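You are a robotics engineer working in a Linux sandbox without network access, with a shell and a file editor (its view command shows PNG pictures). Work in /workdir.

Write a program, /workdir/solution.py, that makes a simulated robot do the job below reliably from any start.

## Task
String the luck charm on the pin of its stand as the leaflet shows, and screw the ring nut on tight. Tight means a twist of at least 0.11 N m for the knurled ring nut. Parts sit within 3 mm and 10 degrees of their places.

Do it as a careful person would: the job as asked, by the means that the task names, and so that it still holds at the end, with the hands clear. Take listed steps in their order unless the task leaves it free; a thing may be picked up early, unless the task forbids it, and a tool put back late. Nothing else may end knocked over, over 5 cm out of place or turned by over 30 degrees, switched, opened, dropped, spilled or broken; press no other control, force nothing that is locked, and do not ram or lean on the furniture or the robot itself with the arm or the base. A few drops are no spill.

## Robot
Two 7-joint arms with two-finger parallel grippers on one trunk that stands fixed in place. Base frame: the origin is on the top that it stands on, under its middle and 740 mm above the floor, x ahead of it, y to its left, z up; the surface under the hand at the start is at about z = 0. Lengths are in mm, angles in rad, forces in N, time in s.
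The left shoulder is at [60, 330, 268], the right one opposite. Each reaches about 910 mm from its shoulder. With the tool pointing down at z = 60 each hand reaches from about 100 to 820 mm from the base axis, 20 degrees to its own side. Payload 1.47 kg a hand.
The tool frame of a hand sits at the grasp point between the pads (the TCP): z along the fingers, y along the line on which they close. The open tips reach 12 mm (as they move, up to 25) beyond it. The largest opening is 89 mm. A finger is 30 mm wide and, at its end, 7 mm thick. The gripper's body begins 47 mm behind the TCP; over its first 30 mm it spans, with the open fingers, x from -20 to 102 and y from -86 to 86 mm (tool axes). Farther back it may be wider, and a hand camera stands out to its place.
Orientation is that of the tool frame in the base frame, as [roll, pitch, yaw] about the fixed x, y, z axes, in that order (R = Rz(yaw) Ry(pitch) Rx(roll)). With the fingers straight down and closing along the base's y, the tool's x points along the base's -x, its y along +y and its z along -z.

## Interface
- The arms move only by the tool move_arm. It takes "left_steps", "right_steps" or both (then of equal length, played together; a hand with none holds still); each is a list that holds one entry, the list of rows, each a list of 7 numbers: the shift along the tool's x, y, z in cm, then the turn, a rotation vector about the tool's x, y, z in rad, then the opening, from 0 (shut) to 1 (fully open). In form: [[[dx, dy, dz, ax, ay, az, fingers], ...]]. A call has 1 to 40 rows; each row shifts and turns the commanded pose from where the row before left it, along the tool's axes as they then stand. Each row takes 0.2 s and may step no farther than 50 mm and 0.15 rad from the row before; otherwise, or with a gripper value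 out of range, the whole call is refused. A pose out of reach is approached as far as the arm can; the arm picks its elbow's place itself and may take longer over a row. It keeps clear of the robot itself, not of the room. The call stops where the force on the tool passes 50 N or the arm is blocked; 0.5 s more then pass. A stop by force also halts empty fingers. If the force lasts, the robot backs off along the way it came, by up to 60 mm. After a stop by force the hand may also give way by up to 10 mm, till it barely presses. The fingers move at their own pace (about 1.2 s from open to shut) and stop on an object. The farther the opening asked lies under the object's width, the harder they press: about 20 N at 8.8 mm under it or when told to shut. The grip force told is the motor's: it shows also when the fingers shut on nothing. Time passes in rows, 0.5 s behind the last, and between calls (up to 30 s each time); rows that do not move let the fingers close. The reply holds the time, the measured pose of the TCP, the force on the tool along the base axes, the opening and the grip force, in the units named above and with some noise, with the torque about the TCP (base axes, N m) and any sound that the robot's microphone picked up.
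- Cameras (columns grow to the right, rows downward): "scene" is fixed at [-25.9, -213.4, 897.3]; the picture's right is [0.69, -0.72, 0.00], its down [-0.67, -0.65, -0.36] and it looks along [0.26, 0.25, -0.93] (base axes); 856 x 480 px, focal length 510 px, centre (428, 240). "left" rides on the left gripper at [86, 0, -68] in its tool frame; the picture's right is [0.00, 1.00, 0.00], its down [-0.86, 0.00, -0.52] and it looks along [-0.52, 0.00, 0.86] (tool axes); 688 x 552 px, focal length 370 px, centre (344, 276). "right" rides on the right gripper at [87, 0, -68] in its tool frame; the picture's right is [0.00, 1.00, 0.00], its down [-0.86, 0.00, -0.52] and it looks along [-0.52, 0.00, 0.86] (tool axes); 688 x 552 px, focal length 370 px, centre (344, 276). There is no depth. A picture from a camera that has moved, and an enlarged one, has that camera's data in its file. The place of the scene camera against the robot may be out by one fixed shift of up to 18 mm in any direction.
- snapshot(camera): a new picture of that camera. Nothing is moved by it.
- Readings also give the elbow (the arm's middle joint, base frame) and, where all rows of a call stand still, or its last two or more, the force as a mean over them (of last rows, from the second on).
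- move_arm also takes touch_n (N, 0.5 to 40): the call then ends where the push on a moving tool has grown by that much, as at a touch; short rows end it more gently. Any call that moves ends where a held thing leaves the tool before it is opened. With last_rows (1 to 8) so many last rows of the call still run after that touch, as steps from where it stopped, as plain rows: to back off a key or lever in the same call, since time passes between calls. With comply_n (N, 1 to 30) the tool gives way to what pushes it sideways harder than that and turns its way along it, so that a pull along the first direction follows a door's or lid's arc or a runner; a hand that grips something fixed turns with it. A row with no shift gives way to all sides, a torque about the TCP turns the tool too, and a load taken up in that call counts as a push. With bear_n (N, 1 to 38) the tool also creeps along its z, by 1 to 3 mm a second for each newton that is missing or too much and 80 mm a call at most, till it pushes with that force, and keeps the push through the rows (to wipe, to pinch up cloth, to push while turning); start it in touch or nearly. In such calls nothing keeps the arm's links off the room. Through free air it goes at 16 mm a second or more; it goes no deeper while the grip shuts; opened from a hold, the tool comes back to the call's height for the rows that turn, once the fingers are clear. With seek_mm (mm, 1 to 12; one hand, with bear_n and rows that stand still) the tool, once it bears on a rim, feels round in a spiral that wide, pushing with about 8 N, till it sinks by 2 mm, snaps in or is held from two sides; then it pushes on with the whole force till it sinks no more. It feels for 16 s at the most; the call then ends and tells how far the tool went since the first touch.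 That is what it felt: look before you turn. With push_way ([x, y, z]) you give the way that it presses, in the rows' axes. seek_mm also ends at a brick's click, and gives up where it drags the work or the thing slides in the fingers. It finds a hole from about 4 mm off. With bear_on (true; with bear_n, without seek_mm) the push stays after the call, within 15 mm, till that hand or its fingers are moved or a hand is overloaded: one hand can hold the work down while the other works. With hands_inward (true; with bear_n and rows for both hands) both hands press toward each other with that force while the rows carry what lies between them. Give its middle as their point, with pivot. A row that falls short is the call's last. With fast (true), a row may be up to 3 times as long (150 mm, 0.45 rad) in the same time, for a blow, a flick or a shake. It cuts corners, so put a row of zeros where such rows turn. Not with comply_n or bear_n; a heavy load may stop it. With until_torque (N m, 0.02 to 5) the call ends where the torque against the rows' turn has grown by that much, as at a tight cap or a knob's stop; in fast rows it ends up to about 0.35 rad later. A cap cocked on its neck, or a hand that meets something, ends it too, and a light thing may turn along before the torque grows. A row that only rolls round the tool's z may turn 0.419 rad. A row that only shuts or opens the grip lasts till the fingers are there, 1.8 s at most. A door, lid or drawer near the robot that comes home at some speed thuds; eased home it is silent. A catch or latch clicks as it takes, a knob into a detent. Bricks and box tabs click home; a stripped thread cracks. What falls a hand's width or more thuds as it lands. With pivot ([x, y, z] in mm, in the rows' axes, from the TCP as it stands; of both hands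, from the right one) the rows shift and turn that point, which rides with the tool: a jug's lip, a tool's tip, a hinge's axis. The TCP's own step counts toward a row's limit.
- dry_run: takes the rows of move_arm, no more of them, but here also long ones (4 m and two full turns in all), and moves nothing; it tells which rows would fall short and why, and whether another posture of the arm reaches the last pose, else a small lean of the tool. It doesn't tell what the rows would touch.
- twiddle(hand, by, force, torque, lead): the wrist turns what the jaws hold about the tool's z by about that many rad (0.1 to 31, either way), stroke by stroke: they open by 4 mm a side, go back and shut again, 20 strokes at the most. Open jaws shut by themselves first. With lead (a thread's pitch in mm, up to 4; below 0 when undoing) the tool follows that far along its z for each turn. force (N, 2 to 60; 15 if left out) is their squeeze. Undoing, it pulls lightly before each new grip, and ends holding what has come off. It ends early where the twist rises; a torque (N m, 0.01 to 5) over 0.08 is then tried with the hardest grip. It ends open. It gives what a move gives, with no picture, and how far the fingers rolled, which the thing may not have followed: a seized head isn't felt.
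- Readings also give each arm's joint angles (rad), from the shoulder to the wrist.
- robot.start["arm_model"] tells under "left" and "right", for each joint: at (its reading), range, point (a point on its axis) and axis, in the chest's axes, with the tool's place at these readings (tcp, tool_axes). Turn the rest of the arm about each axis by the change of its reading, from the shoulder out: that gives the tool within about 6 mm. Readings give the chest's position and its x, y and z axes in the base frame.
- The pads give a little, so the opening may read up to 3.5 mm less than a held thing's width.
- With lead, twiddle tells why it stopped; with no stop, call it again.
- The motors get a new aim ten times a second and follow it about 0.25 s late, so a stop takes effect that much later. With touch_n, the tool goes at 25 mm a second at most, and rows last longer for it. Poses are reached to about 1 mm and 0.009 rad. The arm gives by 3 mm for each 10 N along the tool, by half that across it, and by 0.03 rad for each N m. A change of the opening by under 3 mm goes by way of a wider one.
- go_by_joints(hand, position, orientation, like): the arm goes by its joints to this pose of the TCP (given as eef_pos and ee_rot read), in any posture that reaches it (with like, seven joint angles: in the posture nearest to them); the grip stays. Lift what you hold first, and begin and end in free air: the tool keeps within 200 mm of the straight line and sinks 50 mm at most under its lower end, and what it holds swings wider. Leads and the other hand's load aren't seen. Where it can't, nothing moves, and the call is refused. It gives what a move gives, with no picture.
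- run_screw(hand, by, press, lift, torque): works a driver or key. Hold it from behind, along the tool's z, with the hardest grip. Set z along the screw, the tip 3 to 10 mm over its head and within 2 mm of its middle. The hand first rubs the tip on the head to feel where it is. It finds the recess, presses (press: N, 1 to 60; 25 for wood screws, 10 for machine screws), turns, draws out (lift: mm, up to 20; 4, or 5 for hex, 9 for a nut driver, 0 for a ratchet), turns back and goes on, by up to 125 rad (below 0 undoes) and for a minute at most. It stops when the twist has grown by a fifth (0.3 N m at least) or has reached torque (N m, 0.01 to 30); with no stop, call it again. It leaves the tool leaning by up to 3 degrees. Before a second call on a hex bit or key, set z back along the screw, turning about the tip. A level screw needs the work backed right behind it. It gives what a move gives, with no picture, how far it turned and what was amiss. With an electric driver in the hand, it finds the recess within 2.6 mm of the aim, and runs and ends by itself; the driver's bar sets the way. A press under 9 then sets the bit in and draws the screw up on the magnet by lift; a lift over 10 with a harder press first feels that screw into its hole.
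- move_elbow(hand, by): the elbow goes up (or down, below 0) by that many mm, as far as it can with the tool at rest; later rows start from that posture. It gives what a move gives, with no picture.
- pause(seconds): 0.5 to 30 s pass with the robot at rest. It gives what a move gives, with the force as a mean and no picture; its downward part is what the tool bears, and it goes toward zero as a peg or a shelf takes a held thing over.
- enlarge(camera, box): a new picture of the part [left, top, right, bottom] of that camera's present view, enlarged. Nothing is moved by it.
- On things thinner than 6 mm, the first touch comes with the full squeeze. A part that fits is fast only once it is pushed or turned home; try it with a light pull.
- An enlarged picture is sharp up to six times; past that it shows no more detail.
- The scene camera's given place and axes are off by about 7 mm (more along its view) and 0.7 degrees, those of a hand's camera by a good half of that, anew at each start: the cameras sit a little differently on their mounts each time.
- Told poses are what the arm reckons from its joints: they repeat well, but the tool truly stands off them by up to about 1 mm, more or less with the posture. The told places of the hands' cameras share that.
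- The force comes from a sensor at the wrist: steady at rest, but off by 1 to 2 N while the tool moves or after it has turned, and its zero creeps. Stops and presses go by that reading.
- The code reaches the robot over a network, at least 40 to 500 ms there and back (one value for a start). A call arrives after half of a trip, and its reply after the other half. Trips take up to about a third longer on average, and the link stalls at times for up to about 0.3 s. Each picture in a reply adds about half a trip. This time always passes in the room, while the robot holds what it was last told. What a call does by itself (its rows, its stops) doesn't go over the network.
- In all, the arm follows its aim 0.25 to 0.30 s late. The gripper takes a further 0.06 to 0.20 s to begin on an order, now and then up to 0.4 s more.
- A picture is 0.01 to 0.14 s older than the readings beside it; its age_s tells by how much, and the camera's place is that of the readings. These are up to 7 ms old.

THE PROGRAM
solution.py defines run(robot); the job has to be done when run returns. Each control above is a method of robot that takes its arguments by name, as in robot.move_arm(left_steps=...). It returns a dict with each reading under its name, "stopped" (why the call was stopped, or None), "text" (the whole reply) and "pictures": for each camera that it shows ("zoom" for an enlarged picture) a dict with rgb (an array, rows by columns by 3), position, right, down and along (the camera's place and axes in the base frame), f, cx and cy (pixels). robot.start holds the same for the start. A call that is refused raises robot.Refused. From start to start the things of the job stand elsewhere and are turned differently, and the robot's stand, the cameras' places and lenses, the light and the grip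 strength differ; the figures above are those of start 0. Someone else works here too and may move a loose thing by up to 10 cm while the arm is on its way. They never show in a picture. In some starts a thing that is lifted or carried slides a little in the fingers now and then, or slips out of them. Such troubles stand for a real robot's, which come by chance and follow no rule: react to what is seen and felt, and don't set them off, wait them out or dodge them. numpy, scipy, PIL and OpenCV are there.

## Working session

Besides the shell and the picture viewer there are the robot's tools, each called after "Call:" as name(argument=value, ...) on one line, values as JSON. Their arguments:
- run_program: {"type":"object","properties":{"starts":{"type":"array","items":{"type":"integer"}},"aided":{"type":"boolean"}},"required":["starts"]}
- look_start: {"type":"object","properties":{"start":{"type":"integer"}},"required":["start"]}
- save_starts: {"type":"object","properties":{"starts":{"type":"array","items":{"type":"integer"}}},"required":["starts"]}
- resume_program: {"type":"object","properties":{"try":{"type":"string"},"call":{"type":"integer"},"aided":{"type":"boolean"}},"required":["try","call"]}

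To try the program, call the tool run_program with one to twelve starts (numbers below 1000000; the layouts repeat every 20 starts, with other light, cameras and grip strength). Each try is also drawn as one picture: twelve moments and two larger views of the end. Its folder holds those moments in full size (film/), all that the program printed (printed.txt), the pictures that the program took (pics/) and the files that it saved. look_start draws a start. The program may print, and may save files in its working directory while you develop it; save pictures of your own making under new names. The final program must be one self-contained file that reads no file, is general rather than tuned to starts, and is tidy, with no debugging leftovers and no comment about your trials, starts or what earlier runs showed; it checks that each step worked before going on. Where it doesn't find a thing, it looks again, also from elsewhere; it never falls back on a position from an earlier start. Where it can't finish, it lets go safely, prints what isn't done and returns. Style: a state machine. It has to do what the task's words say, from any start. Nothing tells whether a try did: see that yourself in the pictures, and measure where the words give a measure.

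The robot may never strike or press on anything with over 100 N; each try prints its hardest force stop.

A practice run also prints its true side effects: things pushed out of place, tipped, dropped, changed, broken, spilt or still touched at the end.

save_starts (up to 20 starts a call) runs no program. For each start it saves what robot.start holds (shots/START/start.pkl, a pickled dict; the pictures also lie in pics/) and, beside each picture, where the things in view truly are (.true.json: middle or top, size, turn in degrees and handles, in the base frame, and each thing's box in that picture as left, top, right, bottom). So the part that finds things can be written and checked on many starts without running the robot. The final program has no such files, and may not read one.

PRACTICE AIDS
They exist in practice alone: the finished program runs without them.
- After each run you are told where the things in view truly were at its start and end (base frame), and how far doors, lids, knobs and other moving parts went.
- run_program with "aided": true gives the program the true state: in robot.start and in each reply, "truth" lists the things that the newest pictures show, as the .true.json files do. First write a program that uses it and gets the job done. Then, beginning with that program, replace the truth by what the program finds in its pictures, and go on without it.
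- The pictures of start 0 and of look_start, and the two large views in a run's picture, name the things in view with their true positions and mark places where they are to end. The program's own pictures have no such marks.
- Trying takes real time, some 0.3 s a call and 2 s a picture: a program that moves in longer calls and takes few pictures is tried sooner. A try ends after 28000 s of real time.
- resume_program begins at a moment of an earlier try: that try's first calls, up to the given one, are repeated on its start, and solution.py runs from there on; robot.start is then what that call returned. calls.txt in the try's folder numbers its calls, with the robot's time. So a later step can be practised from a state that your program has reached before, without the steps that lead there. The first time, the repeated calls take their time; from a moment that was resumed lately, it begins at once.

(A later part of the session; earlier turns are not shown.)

```bash
cd /workdir && cat src/c_shape.py src/d_scene.py
```

```text
# ----------------------------------------------------------------------------------- parts, shapes

def circle(radius, z=0.0, count=48):
    angles = np.linspace(0.0, 2 * np.pi, count, endpoint=False)
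    return np.column_stack([radius * np.cos(angles), radius * np.sin(angles), np.full(count, z)])


def lathe(*profile):
    """A convex turned solid about z, as a cloud of points; the profile holds (radius, z)."""
    return np.concatenate([circle(radius, z) for radius, z in profile])


def hoop(radius, wire, z):
    """An upright ring, as short convex pieces."""
    section = circle(wire, count=10) + [radius, 0.0, 0.0]
    cuts = [section @ turn([0.0, angle, 0.0]).T + z * UP for angle in np.linspace(0.0, 2 * np.pi, 13)]
    return [np.concatenate(ends) for ends in zip(cuts, cuts[1:])]


@dataclass(eq=False)
class Shape:
    """A kind of thing, with its hole along z and its origin where the fingers take it."""
    name: str
    paint: str
    width: float
    foot: float                 # from the origin down to the lower face
    top: float                  # from the origin up to the highest point
    solids: list
    bore: tuple = None          # radius and z of the hole's dark rim

    def outline(self, pose, view, spacing=1.0):
        """Points of the shape that lie on its outline in the view, and the outward picture normals."""
        solids = [pose.apply(solid) for solid in self.solids]
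        step = spacing * view.scale(pose.place)
        points, normals = [], []
        for solid in solids:
            pixels = view.project(solid)
            order = cv2.convexHull(pixels.astype(np.float32), returnPoints=False)[:, 0]
            sides = np.roll(pixels[order], -1, 0) - pixels[order]
            lengths = np.linalg.norm(sides, axis=1)
            ends = np.concatenate([[0.0], np.cumsum(lengths)])
            at = np.arange(step / 2, ends[-1], step)
            i = np.searchsorted(ends, at) - 1
            share = ((at - ends[i]) / lengths[i])[:, None]
            points.append((1 - share) * solid[order[i]] + share * solid[np.roll(order, -1)[i]])
            normals.append(sides[i, ::-1] * [1, -1] / lengths[i, None])
        points, normals = np.concatenate(points), np.concatenate(normals)
        if len(solids) > 1:
            outside = sample(view.cover(solids), view.project(points) + 2.0 * normals, 1) == 0
            return points[outside], normals[outside]
        return points, normals

    def bore_rim(self, pose, view):
        """The same for the rim of the hole, if an end of it faces the camera."""
        facing = unit(view.pose.place - pose.place) @ pose.axis
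        if self.bore is None or abs(facing) < 0.5:
            return None
        points = pose.apply(circle(self.bore[0], np.sign(facing) * self.bore[1], 24))
        pixels = view.project(points)
        normals = unit((np.roll(pixels, -1, 0) - np.roll(pixels, 1, 0))[:, ::-1] * [1, -1])
        return points, normals * np.sign(((pixels - pixels.mean(0)) * normals).sum(1))[:, None]


def bead(name, paint, width, height, end_width):
    """A bead whose side is half an ellipse."""
    angles = np.linspace(-np.pi / 2, np.pi / 2, 15)
    side = zip((end_width + (width - end_width) * np.cos(angles)) / 2, height * np.sin(angles) / 2)
    return Shape(name, paint, width, height / 2, height / 2, [lathe(*side)], bore=(2.55, height / 2 - 0.5))


ROSEWOOD = bead("rosewood bead", "rosewood", 24.0, 18.0, 15.0)
LACQUER = bead("lacquer bead", "lacquer", 25.8, 26.2, 14.5)
PORCELAIN = bead("porcelain bead", "porcelain", 22.0, 16.9, 14.1)
JADE = Shape("jade disc", "jade", 38.5, 4.5, 4.5, [lathe((19.0, -3.35), (19.0, 3.35))])
COIN = Shape("brass coin", "brass", 36.0, 1.1, 1.1, [lathe((17.88, -1.0), (17.88, 1.0))])
NUT = Shape("ring nut", "brass", 22.0, 8.0, 29.0,
            [lathe((9.8, -8.0), (10.8, -7.0), (10.8, 3.7), (10.4, 4.7), (9.6, 5.1)),
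             lathe((8.7, 5.0), (6.9, 8.2), (2.9, 10.3)), *hoop(9.0, 1.63, 18.1)])
AMBER = bead("amber bead", "brass", 24.0, 20.0, 14.0)
ONYX = bead("onyx bead", "onyx", 22.0, 17.0, 13.3)
PIN_TIP = Shape("pin", "brass", 4.0, 9.0, 0.0, [lathe((1.0, 0.0), (2.02, -1.1), (2.02, -9.0))])

DISCS = (COIN, JADE)
LEAFLET_ORDER = (ROSEWOOD, COIN, JADE, LACQUER, JADE, COIN, PORCELAIN, NUT)


# ------------------------------------------------------------------- fitting a shape to pictures

def find_edges(view, inside, points, normals, reach):
    """Seeks a sharp edge across an expected outline, preferring that of the area which the image `inside` marks.

    Returns for each point the normal of the plane through the camera and that edge, and whether an
    edge was found within `reach` mm.
    """
    scale = view.scale(points.mean(0))
    band = max(2, round(0.6 * scale))
    span = max(2, round(reach * scale))
    offsets = np.arange(-span - band, span + band + 1)
    pixels, tangents = view.project(points), normals[:, ::-1] * [1, -1]
    grid = pixels[:, None] + offsets[:, None] * normals[:, None]
    tones = np.mean([sample(view.tone, grid + along * tangents[:, None], np.nan) for along in (-2, 0, 2)], axis=0)
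    sharpness = np.nan_to_num(np.linalg.norm(np.gradient(tones, axis=1), axis=2))
    total = np.cumsum(sample(inside, grid), axis=1)
    contrast = (2 * total[:, band:-band] - total[:, :-2 * band] - total[:, 2 * band:]) / band
    merit = np.sqrt(sharpness[:, band:-band]) * (1.0 + contrast) * (1.0 - 0.4 * (offsets[band:-band] / span) ** 2)
    rows, best = np.arange(len(points)), np.argmax(merit, axis=1)
    near = best[:, None] + band + np.arange(-2, 3)
    weight = sharpness[rows[:, None], near] ** 2 + 1e-9
    pixels = pixels + normals * ((weight * offsets[near]).sum(1) / weight.sum(1))[:, None]
    planes = unit(np.cross(view.local_rays(pixels), view.local_rays(pixels + tangents)))
    return planes @ view.pose.axes.T, sharpness[rows, best + band] > 2.5 * np.median(sharpness, axis=1) + 0.02


def fit(shape, guess, view, leeway, frame=np.eye(3)):
    """The pose near the guess at which the shape's outline lies on the edges in the view.

    `leeway` tells how far off the guess may be: three shifts and three turns along the axes of
    `frame`.  Returns the pose and the share of the outline that has been found.
    """
    pose, share = guess, 0.0
    prior = np.kron(np.eye(2), frame.T) / np.array(leeway)[:, None]
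    for reach in np.minimum([2.0, 1.4, 0.9, 0.6, 0.4], shape.width / 10):
        rows, misses, found = [], [], []
        for inside, mark in ((view.likeness(shape.paint), shape.outline(pose, view, min(0.8, shape.width / 12))),
                             (view.darkness, shape.bore_rim(pose, view))):
            if mark is not None:
                planes, seen = find_edges(view, inside, *mark, reach)
                rows.append(np.hstack([planes, np.cross(mark[0] - pose.place, planes)]))
                misses.append(((view.pose.place - mark[0]) * planes).sum(1))
                found.append(seen)
        rows, misses, found = np.concatenate(rows), np.concatenate(misses), np.concatenate(found)
        off = np.concatenate([pose.place - guess.place, turn_vector(pose.axes @ guess.axes.T)])
        change = np.zeros(6)
        for tolerance in reach * np.array([1.0, 0.5, 0.3, 0.25, 0.25]):
            weight = found / np.hypot(1.0, (misses - rows @ change) / tolerance) / 0.35
            change = np.linalg.lstsq(np.vstack([rows * weight[:, None], prior]),
                                     np.concatenate([misses * weight, -prior @ off]), rcond=None)[0]
        pose = Pose(pose.place + change[:3], turn(change[3:]) @ pose.axes)
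        share = np.mean(found & (abs(misses - rows @ change) < 0.2))
    return pose, share


def search(shape, guess, view, radius):
    """Slides the shape across the view to where its outline has its colour inside and another outside.
    Returns the pose and that contrast (1 at best)."""
    scale, step = view.scale(guess.place), min(0.7, shape.width / 13)
    points, normals = shape.outline(guess, view, shape.width / 14)
    steps = np.arange(-radius, radius + 0.1, step) * scale
    shifts = np.stack(np.meshgrid(steps, steps), -1).reshape(-1, 1, 2)
    inner, outer = (view.project(points) + shifts + side * 1.1 * step * scale * normals for side in (-1, 1))
    jump = np.linalg.norm(sample(view.tone, inner) - sample(view.tone, outer, np.nan), axis=2)
    like = view.likeness(shape.paint)
    contrast = np.nan_to_num(sample(like, inner) * (jump + 1.0 - sample(like, outer)) / (jump + 1.5)).mean(1)
    best = np.argmax(contrast)
    place = view.on_plane(view.project(guess.place) + shifts[best, 0], guess.place, view.pose.axis)
    return Pose(place, guess.axes), contrast[best]


def resting_attitudes(shape, tilt):
    """Orientations in which the shape may rest with its hole that far from upright."""
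    spins = np.linspace(0.0, np.pi, 6 if shape is NUT else 1, endpoint=False)
    headings = np.linspace(0.0, 2 * np.pi, 1 + round(15 * np.sin(tilt)), endpoint=False)
    return [turn(heading * UP) @ turn([0.0, tilt, 0.0]) @ turn(spin * UP) for heading, spin in product(headings, spins)]


def best_fit(shape, guesses, view, radius, leeway, frame=np.eye(3), nudges=()):
    """Seeks the shape about each of the guesses, and fits the likeliest, also after each of the nudges.
    Returns the best pose and how sure it is, from 0 to 1."""
    found = sorted((search(shape, guess, view, radius) for guess in guesses), key=lambda hit: -hit[1])
    starts = [pose for pose, _ in found[:3]] + [found[0][0] @ nudge for nudge in nudges]
    fits = [fit(shape, pose, view, leeway, frame) for pose in starts]
    return max(((pose, np.sqrt(share * search(shape, pose, view, 0.0)[1])) for pose, share in fits),
               key=lambda hit: hit[1])


# ------------------------------------------------------------------------------ the table in plan

CELL = 2.0
PLAN = np.stack(np.meshgrid(np.arange(-40.0, 760.0, CELL), np.arange(-680.0, 680.0, CELL), 0.0,
                            indexing="ij"), -1)[:, :, 0]
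IN_REACH = (PLAN[..., 0] > 40.0) & (PLAN[..., 0] < 700.0) & (abs(PLAN[..., 1]) < 520.0)

BOARD_SIZE = (140.0, 200.0, 8.0)
STAND_SIZE = (132.0, 132.0, 20.0)
LEAFLET_SIZE = (193.0, 420.0, 265.0)
LEAFLET_FACE = np.array([-0.89, 0.0, 0.456])    # the normal of the page, which leans back
PEG_Z = 18.0                                    # where a disc lies on its peg
COLLAR_Z = 118.0                                # where the first part lies on the pin
PIN_Z = 212.0


@dataclass
class Block:
    """An upright box on the table, with its front cut to a slope if `face` is given."""
    pose: Pose
    size: tuple
    face: np.ndarray = None

    def level_gap(self, points):
        return (abs(self.pose.inverse().apply(points)[..., :2]) - np.divide(self.size[:2], 2)).max(-1)

    def gap(self, points):
        gap = np.maximum(self.level_gap(points), points[..., 2] - self.size[2])
        if self.face is not None:
            gap = np.maximum(gap, (self.pose.inverse().apply(points) + [self.size[0] / 2, 0, 0]) @ self.face)
        return gap


@dataclass
class Column:
    """An upright cylinder on the table; `top` is the middle of its upper face."""
    top: np.ndarray
    radius: float

    def gap(self, points):
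        x, y, z = np.moveaxis(points - self.top, -1, 0)
        return np.maximum(np.hypot(x, y) - self.radius, z)


@dataclass(eq=False)
class Part:
    """A loose thing on the table."""
    shape: Shape
    pose: Pose

    def gap(self, points):
        return Column(self.pose.place + self.shape.top * UP, self.shape.width / 2).gap(points)


def ring_mean(plan, inner, outer):
    """For each cell, the mean of the plan between these distances from it."""
    along = np.arange(-np.ceil(outer / CELL), np.ceil(outer / CELL) + 1) * CELL
    distance = np.hypot(*np.meshgrid(along, along))
    ring = (inner <= distance) & (distance <= outer)
    return cv2.filter2D(plan, -1, ring / ring.sum())


def find_block(plan, size, degrees, what):
    """The pose of the rectangle of that size which stands out most in the plan, at one of these turns."""
    inner = np.round(np.array(size[1::-1]) / CELL / 2 - 0.5).astype(int) * 2 + 1
    outer = inner + 8
    side = max(plan.shape)
    layers = np.dstack([plan, IN_REACH.astype(np.float32)])
    best = (0.4, None)
    for degree in degrees:
        to_plan = cv2.getRotationMatrix2D((side / 2, side / 2), float(degree), 1.0)
        to_plan[:, 2] += (np.array(plan.shape[::-1]) - side) / 2
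        turned, in_reach = cv2.split(cv2.warpAffine(layers, to_plan, (side, side), borderMode=cv2.BORDER_REPLICATE,
                                                    flags=cv2.INTER_LINEAR | cv2.WARP_INVERSE_MAP))
        core, whole = (cv2.boxFilter(turned, -1, box.tolist(), normalize=False) for box in (inner, outer))
        contrast = core / inner.prod() - (whole - core) / (outer.prod() - inner.prod())
        _, score, _, spot = cv2.minMaxLoc(in_reach * contrast)
        if score > best[0]:
            column, row = to_plan @ [*spot, 1.0]
            best = (score, Pose(PLAN[0, 0] + CELL * np.array([row, column, 0.0]), turn(np.radians(degree) * UP)))
    if best[1] is None:
        raise Trouble(f"the {what} is not to be seen")
    DEBUG(what, best[0], best[1].place, np.degrees(turn_vector(best[1].axes)[2]))
    return best[1]


class Scene:
    """Where things stand on the table, as the survey pictures show it."""

    def __init__(self, views, shapes, bare_pegs):
        self.views = views
        self.bare_pegs = bare_pegs
        self.hidden = [view.fingers for view in views]
        ground = ramp(self.plan("mat", 0.0), 0.08, 0.2)
        covered = 1.0 - ground
        dark = covered * self.plan("slate", STAND_SIZE[2])
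        self.stand = Block(self.turn_to_post(find_block(dark, STAND_SIZE, range(-45, 45, 2), "stand")), STAND_SIZE)
        covered[self.stand.level_gap(PLAN) < 2.0] = 0.0
        self.platforms = [self.stand]
        for _ in range(2):
            board = Block(find_block(covered, BOARD_SIZE, np.arange(-90, 90, 1.5), "board"), BOARD_SIZE)
            covered[board.level_gap(PLAN) < 2.0] = 0.0
            self.platforms.append(board)
        self.leaflet = Block(find_block(covered, LEAFLET_SIZE, range(-30, 31), "leaflet"), LEAFLET_SIZE, LEAFLET_FACE)
        self.clearings = PLAN[::15, ::15][(IN_REACH & (ring_mean(ground, 0.0, 50.0) > 0.98))[::15, ::15]]
        relief = np.max([platform.size[2] * (platform.level_gap(PLAN) < 0.0) for platform in self.platforms], axis=0)
        charm = [lathe((11.0, 28.0), (11.0, COLLAR_Z)), lathe((26.0, 90.0), (22.0, PIN_Z + 30.0))]
        self.hidden = [view.fingers | view.cover(map(self.stand.pose.apply, charm)) for view in views]
        self.parts = self.find_parts(shapes, relief, ring_mean(np.maximum(ground, relief > 0.0), 0.0, 30.0) > 0.35)

    def plan(self, paint, z):
        """For each cell at that height: how much it looks like the material, in the mean of the views."""
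        total, count = np.zeros((2, *PLAN.shape[:2]), np.float32)
        for view, hidden in zip(self.views, self.hidden):
            like = view.sample(np.where(hidden, np.nan, view.likeness(paint)), PLAN + z * UP, np.nan)
            x, y, down = np.moveaxis(view.pose.place - PLAN, -1, 0)
            seen = np.isfinite(like) & (np.hypot(x, y) < 1.5 * down)
            total[seen] += like[seen]
            count += seen
        return total / np.maximum(count, 2.0)

    def turn_to_post(self, base):
        """The pose of the stand's square base, turned so that its y points to the dark post."""
        def darkness(pose):
            post = pose.apply([[0.0, 48.0, z] for z in range(25, 100, 5)])
            return np.nanmean([view.sample(np.where(view.fingers, np.nan, view.darkness), post, np.nan)
                               for view in self.views])

        return max((Pose(base.place, base.axes @ turn(i * np.pi / 2 * UP)) for i in range(4)), key=darkness)

    def find_parts(self, shapes, relief, on_table):
        """The best round patch of colour for each of the shapes, the large ones first."""
        plans, parts = {}, []
        for shape in sorted(shapes, key=lambda shape: -shape.width):
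            if shape.paint not in plans:
                plans[shape.paint] = self.plan(shape.paint, relief[..., None] + 8.0)
            plan, radius = plans[shape.paint], shape.width / 2
            score = on_table * (ring_mean(plan, 3.0, radius - 2.0) - ring_mean(plan, radius + 5.0, radius + 11.0))
            best = np.unravel_index(np.argmax(score), score.shape)
            DEBUG(shape.name, score[best], PLAN[best])
            if score[best] > (0.65 if shape is COIN else 0.3):
                parts.append(Part(shape, Pose(PLAN[best], np.eye(3))))
                plan[np.linalg.norm(PLAN - PLAN[best], axis=-1) < radius + 3.0] = 0.0
        alike = sorted((part for part in parts if part.shape in (NUT, AMBER)), key=self.brightness)
        with_nut = len(alike) == 2 or all(self.brightness(part) < 1.22 for part in alike)
        for part, shape in zip(alike, (NUT, AMBER) if with_nut else (AMBER,)):
            part.shape = shape
        for part in parts:
            floor = self.floor(part.pose.place)
            on_peg = part.shape in DISCS and floor == BOARD_SIZE[2]
            part.pose = part.pose.shifted(((PEG_Z if on_peg else floor) + part.shape.foot) * UP)
        return parts

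    def brightness(self, part):
        """How light the darker spots of a yellow part are: amber glows, while brass mirrors the room."""
        z = self.floor(part.pose.place) + 9.0
        points = np.concatenate([circle(radius, z) for radius in (5.0, 7.0)]) + part.pose.place
        values = [view.sample(view.hsv, points)[view.sample(view.likeness("brass"), points) > 0.5, 2] / view.mat_value
                  for view in self.views]
        DEBUG("brightness", part.pose.place, np.percentile(np.concatenate(values), [10, 25, 50, 90]))
        return np.percentile(np.concatenate(values), 25)

    def parts_of(self, shape):
        return [part for part in self.parts if part.shape is shape]

    def floor(self, place, within=3.0):
        """The height of the highest surface so near that place."""
        return max([0.0] + [platform.size[2] for platform in self.platforms if platform.level_gap(place) < within])

    def walls(self):
        """The leaflet and the wall behind it."""
        return [self.leaflet, Block(self.leaflet.pose @ Pose(np.array([310.0, 0, 0]), np.eye(3)), (400, 3000, 1000))]

    def obstacles(self, without=None):
        """Everything that a hand has to keep clear of, except the table and the arms."""
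        stand = self.stand.pose
        return [*self.walls(), *self.platforms, *self.bare_pegs, *(part for part in self.parts if part is not without),
                Block(stand.shifted(23.0 * stand.axes[:, 1]), (22.0, 74.0, COLLAR_Z)),      # post and bracket
                Column(stand.apply([19.0, 0.0, COLLAR_Z]), 9.0),                            # thumbscrew
                Column(stand.apply(PIN_Z * UP), 20.0),                                      # charm
                Column(110.0 * UP, 72.0), Column(900.0 * UP, 40.0)]                         # camera mast
```

```bash
cd /workdir && cat src/e_arm.py src/f_grasp.py
```

```text
# ------------------------------------------------------------------------------------------- arms

FULL_OPENING = 88.7
FINGER_END = 25.0       # how far the nearly shut tips reach beyond the TCP
TRAVEL_Z = 305.0        # clear of pin and leaflet, with the wrist below the shelf on the wall


def above(pose):
    return Pose(at_height(pose.place, TRAVEL_Z), pose.axes)


class Linkage:
    """The kinematics of one arm, from the robot's own model of it."""

    def __init__(self, start, name):
        model = start["arm_model"][name]
        chest = Pose(np.array(start["chest position"], float), np.transpose(start["chest axes"]))
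        self.rest = np.array(model["at"])
        self.limits = np.transpose(model["range"]) + np.outer([1, -1], [0.2, 0.2, 0.2, 0.04, 0.2, 0.2, 0.2])
        self.points = chest.apply(model["point"])
        self.axes = unit(np.array(model["axis"]) @ chest.axes.T)
        self.tool = chest @ Pose(np.array(model["tcp"]), np.transpose(model["tool_axes"]))
        self.shoulder = self.points[0]
        self.side = np.sign(self.shoulder[1])

    def bearing(self, place):
        return np.arctan2(place[1] - self.shoulder[1], place[0] - self.shoulder[0])

    def forward(self, joints):
        """The pose of the tool and the places of the joints."""
        motion, places = Pose(np.zeros(3), np.eye(3)), []
        for point, rotation in zip(self.points, turn(self.axes * (joints - self.rest)[:, None])):
            places.append(motion.apply(point))
            motion = motion @ Pose(point - rotation @ point, rotation)
        return motion @ self.tool, np.array(places)

    def solve(self, goal, tuck=0.1):
        """Joint angles for that pose with the elbow up, or None if it is out of reach.
        `tuck` weighs against an elbow that stands out to the side, where a wall may be."""
        def misses(joints):
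            tool, places = self.forward(joints)
            outward = self.side * (places[2:4, 1] - self.shoulder[1])
            return np.concatenate([tool.place - goal.place, 300.0 * turn_vector(tool.axes @ goal.axes.T),
                                   tuck * np.maximum(outward - 35.0, 0.0), [3.0 * joints[2]]])

        bearing = self.bearing(goal.place)
        roll = self.side * (yaw_of(goal.axes) - bearing) % (2 * np.pi)
        seed = [-self.side * bearing, -0.2, 0.0, 2.2, 0.0, 1.0, roll - np.pi]
        found = least_squares(misses, seed, ftol=1e-3, x_scale=0.1, max_nfev=80)
        within = np.all((self.limits[0] < found.x) & (found.x < self.limits[1]))
        return found.x if within and np.linalg.norm(found.fun[:6]) < 2.0 else None

    def reaches(self, goal):
        return self.solve(goal, tuck=0.0) is not None and self.solve(above(goal)) is not None


class Arm:
    """One arm with its gripper and camera."""

    def __init__(self, robot, name):
        self.robot, self.name = robot, name
        self.linkage = Linkage(robot.start, name)
        self.side = self.linkage.side
        self.read(robot.start)
        self.opening = FULL_OPENING
        self.camera = Camera()
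        self.lens = self._view(robot.start["pictures"][name])

    def read(self, reply):
        def reading(key):
            return np.array(reply[f"{self.name}_{key}"], float)

        self.tool = Pose(reading("eef_pos"), Rotation.from_euler("xyz", reading("ee_rot")).as_matrix())
        self.aim = self.tool.place
        self.width = float(reading("width"))
        self.force = reading("ft_force")
        self.torque = reading("wrist_torque")
        self.joints = reading("joint angles")
        return reply["stopped"]

    def pose_at(self, place, roll, pitch=0.0):
        """A pose with the last joint `roll` away from its stop: 0 to 2 pi."""
        return Pose(np.array(place, float), tool_axes(self.linkage.bearing(place) + self.side * roll, pitch))

    # Pictures

    def look(self):
        return self._view(self.robot.snapshot(camera=self.name)["pictures"][self.name])

    def look_closely(self, points, margin):
        """An enlarged picture that shows the points with so many mm around them."""
        points = (self.lens.tool @ self.tool.inverse()).apply(np.atleast_2d(points))
        pixels = self.lens.project(points)
        size = np.array(self.lens.rgb.shape[1::-1], float)
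        wanted = np.ptp(pixels, axis=0) + 2 * margin * self.lens.scale(points.mean(0))
        half = size * np.clip(max(wanted / size), 1 / 6, 1.0) / 2
        middle = np.clip((pixels.min(0) + pixels.max(0)) / 2, half, size - half)
        box = [int(round(edge)) for edge in (*(middle - half), *(middle + half))]
        return self._view(self.robot.enlarge(camera=self.name, box=box)["pictures"]["zoom"])

    def _view(self, picture):
        return View(picture, self.camera, self.tool, self.width)

    # Motion

    def rows(self, goal, step):
        """Rows for move_arm that go straight to the goal, so many mm at a time."""
        shift, spin = goal.place - self.aim, turn_vector(self.tool.axes.T @ goal.axes)
        count = max(1, int(np.ceil(max(np.linalg.norm(shift) / step, np.linalg.norm(spin) / 0.1))))
        rows = [[*(shift @ self.tool.axes @ turn(spin * i / count) / count / 10), *(spin / count),
                 self.opening / FULL_OPENING] for i in range(count)]
        return np.array(rows).tolist()

    def still(self):
        return [[0.0] * 6 + [self.opening / FULL_OPENING]]

    def play(self, rows, **options):
        """Runs the rows; returns why they were stopped, or None."""
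        for first in range(0, len(rows), 40):
            steps = {f"{self.name}_steps": [rows[first:first + 40]]}
            stopped = self.read(self.robot.move_arm(**steps, **options))
            if stopped:
                return stopped
        return None

    def move(self, goal, step=25.0, **options):
        """Goes straight through free air, and checks that it has arrived."""
        self.check_arrival(goal, self.play(self.rows(goal, step) + self.still(), **options))
        self.aim = self.aim + np.clip(goal.place - self.aim, -1.0, 1.0) / 2     # the tool scatters about its aim

    def check_arrival(self, goal, stopped):
        if stopped:
            raise Trouble(f"the {self.name} arm was {stopped}")
        miss = self.tool.inverse() @ goal
        if np.linalg.norm(miss.place) > 8.0 or np.linalg.norm(turn_vector(miss.axes)) > 0.06:
            raise Trouble(f"the {self.name} arm fell short of its aim")

    def feel(self, goal, newtons, step):
        """Goes gently toward the goal; tells whether it has met something.  A first touch is tried once more."""
        force, way = self.force, unit(goal.place - self.tool.place + 1e-6)
        for _ in range(2):
            if not self.play(self.rows(goal, step) + self.still(), touch_n=newtons):
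                return (force - self.force) @ way > 0.7 * newtons
        return True

    def creep(self, goal):
        """Goes where free air is expected, but an obstacle might be."""
        met = self.feel(goal, 7.0, 25.0)
        self.check_arrival(goal, "stopped by something in its way" if met else None)

    def can_go(self, goal):
        """Asks the robot whether the arm can go straight there without meeting the robot itself."""
        return "every row is in reach" in self._dry_run(goal)

    def can_reach(self, goal):
        """Whether the arm can take up that pose at all, and the pose above it."""
        return self.linkage.reaches(goal) and "no clear posture" not in self._dry_run(goal)

    def _dry_run(self, goal):
        return self.robot.dry_run(**{f"{self.name}_steps": [self.rows(goal, 40.0)]})["text"]

    def grip(self, opening):
        self.opening = float(np.clip(opening, 0.0, FULL_OPENING))
        self.play(self.still())

    def rise(self):
        if abs(self.tool.place[2] - TRAVEL_Z) > 10.0:
            self.move(above(self.tool))

    def travel(self, goal):
        """Goes at travelling height to the pose above the goal; in two legs where one would arch too much."""
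        self.rise()
        joints = self.linkage.solve(above(goal))
        if joints is None:
            raise Trouble(f"the {self.name} arm cannot reach {goal.place.round()}")
        middle = (self.joints + joints) / 2
        halfway = self.linkage.forward(middle)[0]
        if abs(halfway.place[2] - TRAVEL_Z) > 20.0:
            self._go_by_joints(above(halfway), middle)
        self._go_by_joints(above(goal), joints)

    def _go_by_joints(self, goal, joints):
        reply = self.robot.go_by_joints(hand=self.name, position=goal.place.tolist(), like=joints.tolist(),
                                        orientation=Rotation.from_matrix(goal.axes).as_euler("xyz").tolist())
        self.check_arrival(goal, self.read(reply))


# --------------------------------------------------------------------------------- grasp planning

SLACK = 11.0        # how much wider than a part the fingers open
SQUEEZE = 10.0      # how much narrower than a part they are told to shut


def lattice(*spans):
    axes = [np.linspace(low, high, int(abs(high - low) / 10.0) + 2) for low, high in spans]
    return np.stack(np.meshgrid(*axes), -1).reshape(-1, 3)


@lru_cache(maxsize=None)
def hand_points(opening):
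    """Points that fill the hand, in the tool frame, and the room that each should have around it."""
    inner = opening / 2
    finger = np.concatenate([lattice((-15, 15), (inner, inner + 7), (5, FINGER_END)),
                             lattice((-15, 15), (inner, inner + 15), (-18, 0)),
                             lattice((-18, 18), (inner, inner + 40), (-47, -25))])
    points = np.concatenate([finger, finger * [1, -1, 1],
                             lattice((-25, 25), (-inner - 42, inner + 42), (-47, -65)),     # body
                             lattice((-38, 38), (-52, 52), (-70, -75)),
                             lattice((-58, -35), (-28, 28), (-78, -120)),                   # cable box
                             lattice((72, 112), (-20, 20), (-54, -100)),                    # camera
                             lattice((35, 95), (-15, 15), (-98, -125))])                    # its strut
    return points, np.interp(points[:, 2], [-70.0, FINGER_END], [16.0, 5.0])


def roominess(tool, hand, obstacles):
    """How much of the room that it should have the hand gets at its tightest spot; 0 or less if it hits."""
    points = tool.apply(hand[0])
    gaps = np.min([points[:, 2] + 4.0] + [obstacle.gap(points) for obstacle in obstacles], axis=0)
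    return min(1.0, (gaps / hand[1]).min())


def standing_over(floor, obstacles):
    return [obstacle for obstacle in obstacles if not (isinstance(obstacle, Block) and obstacle.size[2] <= floor)]


@dataclass(eq=False)
class Grasp:
    """A way to take a part."""
    part: Part
    arm: Arm
    axes: np.ndarray    # of the tool
    offset: float       # how far along the tool's x the part sits
    floor: float        # the height that the fingertips stay above

    @property
    def opening(self):
        return self.part.shape.width + (SLACK if self.depth > 1.0 else SLACK / 2)

    @property
    def depth(self):
        """How far the tips get past the middle of the part, as the floor lets their lower corner go."""
        rise, _, drop = self.axes[2]
        spare = self.part.pose.place[2] - self.floor - 1.8 - (15.0 * abs(rise) + self.offset * rise)
        return min(spare / -drop, 9.0, self.part.shape.foot + 6.0)

    @property
    def tool(self):
        return Pose(self.part.pose.place - self.axes @ [self.offset, 0.0, FINGER_END - self.depth], self.axes)

    def awkwardness(self):
        """A cost for slanting and off-centre holds, for reaching across, and for a poor hold."""
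        place = self.part.pose.place
        roll = self.arm.side * (yaw_of(self.axes) - self.arm.linkage.bearing(place)) % (2 * np.pi)
        across = max(0.0, 30.0 - self.arm.side * place[1])
        return (abs(self.axes[2, 0]) + abs(self.offset / 12.0) ** 3 + (across / 150.0) ** 2 + 0.02 * abs(roll - 2.0)
                + self.weakness())

    def weakness(self):
        """A cost for a shallow hold, and for one in which the hole does not lie along the fingers."""
        hole = self.axes.T @ self.part.pose.axis
        lean = np.arccos(np.clip(-hole[2] if self.part.shape is NUT else abs(hole[2]), -1.0, 1.0))
        if abs(hole[1]) > 0.35 or self.depth < -0.5 - 0.4 * self.part.shape.foot:
            return np.inf
        return lean + lean ** 2 + 3.0 * abs(hole[1]) + 0.2 * max(0.0, 6.0 - self.depth)

    def crowding(self, obstacles):
        """A cost for lack of room, and for fingertips that would shut across the edge of the floor."""
        room = roominess(self.tool, hand_points(self.opening), standing_over(self.floor, obstacles))
        tips = self.tool.apply([[0.0, side * self.opening / 2, FINGER_END] for side in (-1, 1)])
        edge = self.depth < 3.0 and any(block.level_gap(tips).max() > -3.0 for block in obstacles
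                                        if isinstance(block, Block) and block.size[2] == self.floor)
        return 3.0 * (1.0 - room) ** 2 + 2.0 * edge if room > 0.0 else np.inf

    def resembles(self, other):
        return (self.arm is other.arm and level_distance(self.part.pose.place, other.part.pose.place) < 15.0
                and np.trace(self.axes.T @ other.axes) > 2.8)


class Touch(Grasp):
    """A way to set the shut fingertips on a disc, so as to draw it along: the last resort."""
    opening = 6.0

    @property
    def tool(self):
        spot = self.part.pose.place + self.part.shape.top * UP - self.offset * unit(at_height(self.axes[:, 0], 0.0))
        return Pose(spot - self.axes @ [-15.0 * np.sign(round(self.axes[2, 0], 3)), 0.0, FINGER_END], self.axes)

    def weakness(self):
        return 4.0 if self.part.shape in DISCS else np.inf


def surroundings(part, scene, arms, within=200.0):
    """The obstacles near the part."""
    obstacles = scene.obstacles(without=part)
    for arm, (z, radius) in product(arms, ((15.0, 64.0), (340.0, 50.0))):
        obstacles.append(Column(at_height(arm.linkage.shoulder, z), radius))
    return [obstacle for obstacle in obstacles if obstacle.gap(part.pose.place) < within]


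def plan_grasps(part, scene, arms, failed=(), dearest=12.0, pitches=np.arange(-8, 11) / 10):
    """Yields grasps that have room and are in reach, the best first; those like a failed one come later."""
    around = surroundings(part, scene, arms)
    floors = {min(scene.floor(part.pose.place, within), part.pose.place[2]) for within in (-15.0, 0.0, 45.0)}
    queue = []
    for turn_number, (arm, yaw, pitch) in enumerate(product(arms, np.arange(0, 360, 7.5), pitches)):
        axes = tool_axes(np.radians(yaw), pitch)
        for kind, offset, floor in product((Grasp, Touch), (-10, -7, -4, 0, 4, 7, 10), floors):
            grasp = kind(part, arm, axes, offset, floor)
            if grasp.weakness() < dearest:
                cost = grasp.awkwardness() + sum(map(grasp.resembles, failed))
                queue.append((cost, len(queue), False, (turn_number, kind), grasp))
    heapq.heapify(queue)
    tried = set()
    while queue and queue[0][0] < dearest:
        cost, number, complete, family, grasp = heapq.heappop(queue)
        if family in tried:
            continue
        if not complete:
            heapq.heappush(queue, (cost + grasp.crowding(around), number, True, family, grasp))
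            continue
        tried.add(family)
        if grasp.arm.linkage.reaches(grasp.tool):
            yield grasp


def plan_haul(touch, scene, arms):
    """The shortest free way along which the touched disc can be drawn to where it is easy to take."""
    part, hand = touch.part, hand_points(touch.opening)
    start, radius = part.pose.place, part.shape.width / 2
    around = standing_over(scene.floor(start, 0.0), surroundings(part, scene, arms, 400.0))
    gaps = np.minimum([obstacle.gap(start) - 1.0 for obstacle in around], radius)
    for distance, direction in product(range(30, 181, 15), circle(1.0, count=24)):
        ways = np.outer(np.linspace(5.0, distance, distance // 8), direction)
        floor = scene.floor(start + ways[-1], radius)
        goal = Part(part.shape, Pose(at_height(start + ways[-1], floor + part.shape.foot), np.eye(3)))
        if (floor == scene.floor(goal.pose.place, -radius) and floor < start[2]
                and all(obstacle.gap(start + ways).min() >= gap for obstacle, gap in zip(around, gaps))
                and all(roominess(touch.tool.shifted(way), hand, around) > 0.0 for way in ways)
                and any(plan_grasps(goal, scene, arms, dearest=2.0, pitches=[0.0]))
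                and touch.arm.can_reach(touch.tool.shifted(ways[-1]))):
            return ways[-1]
    raise Trouble("there is no way to draw it out")
```

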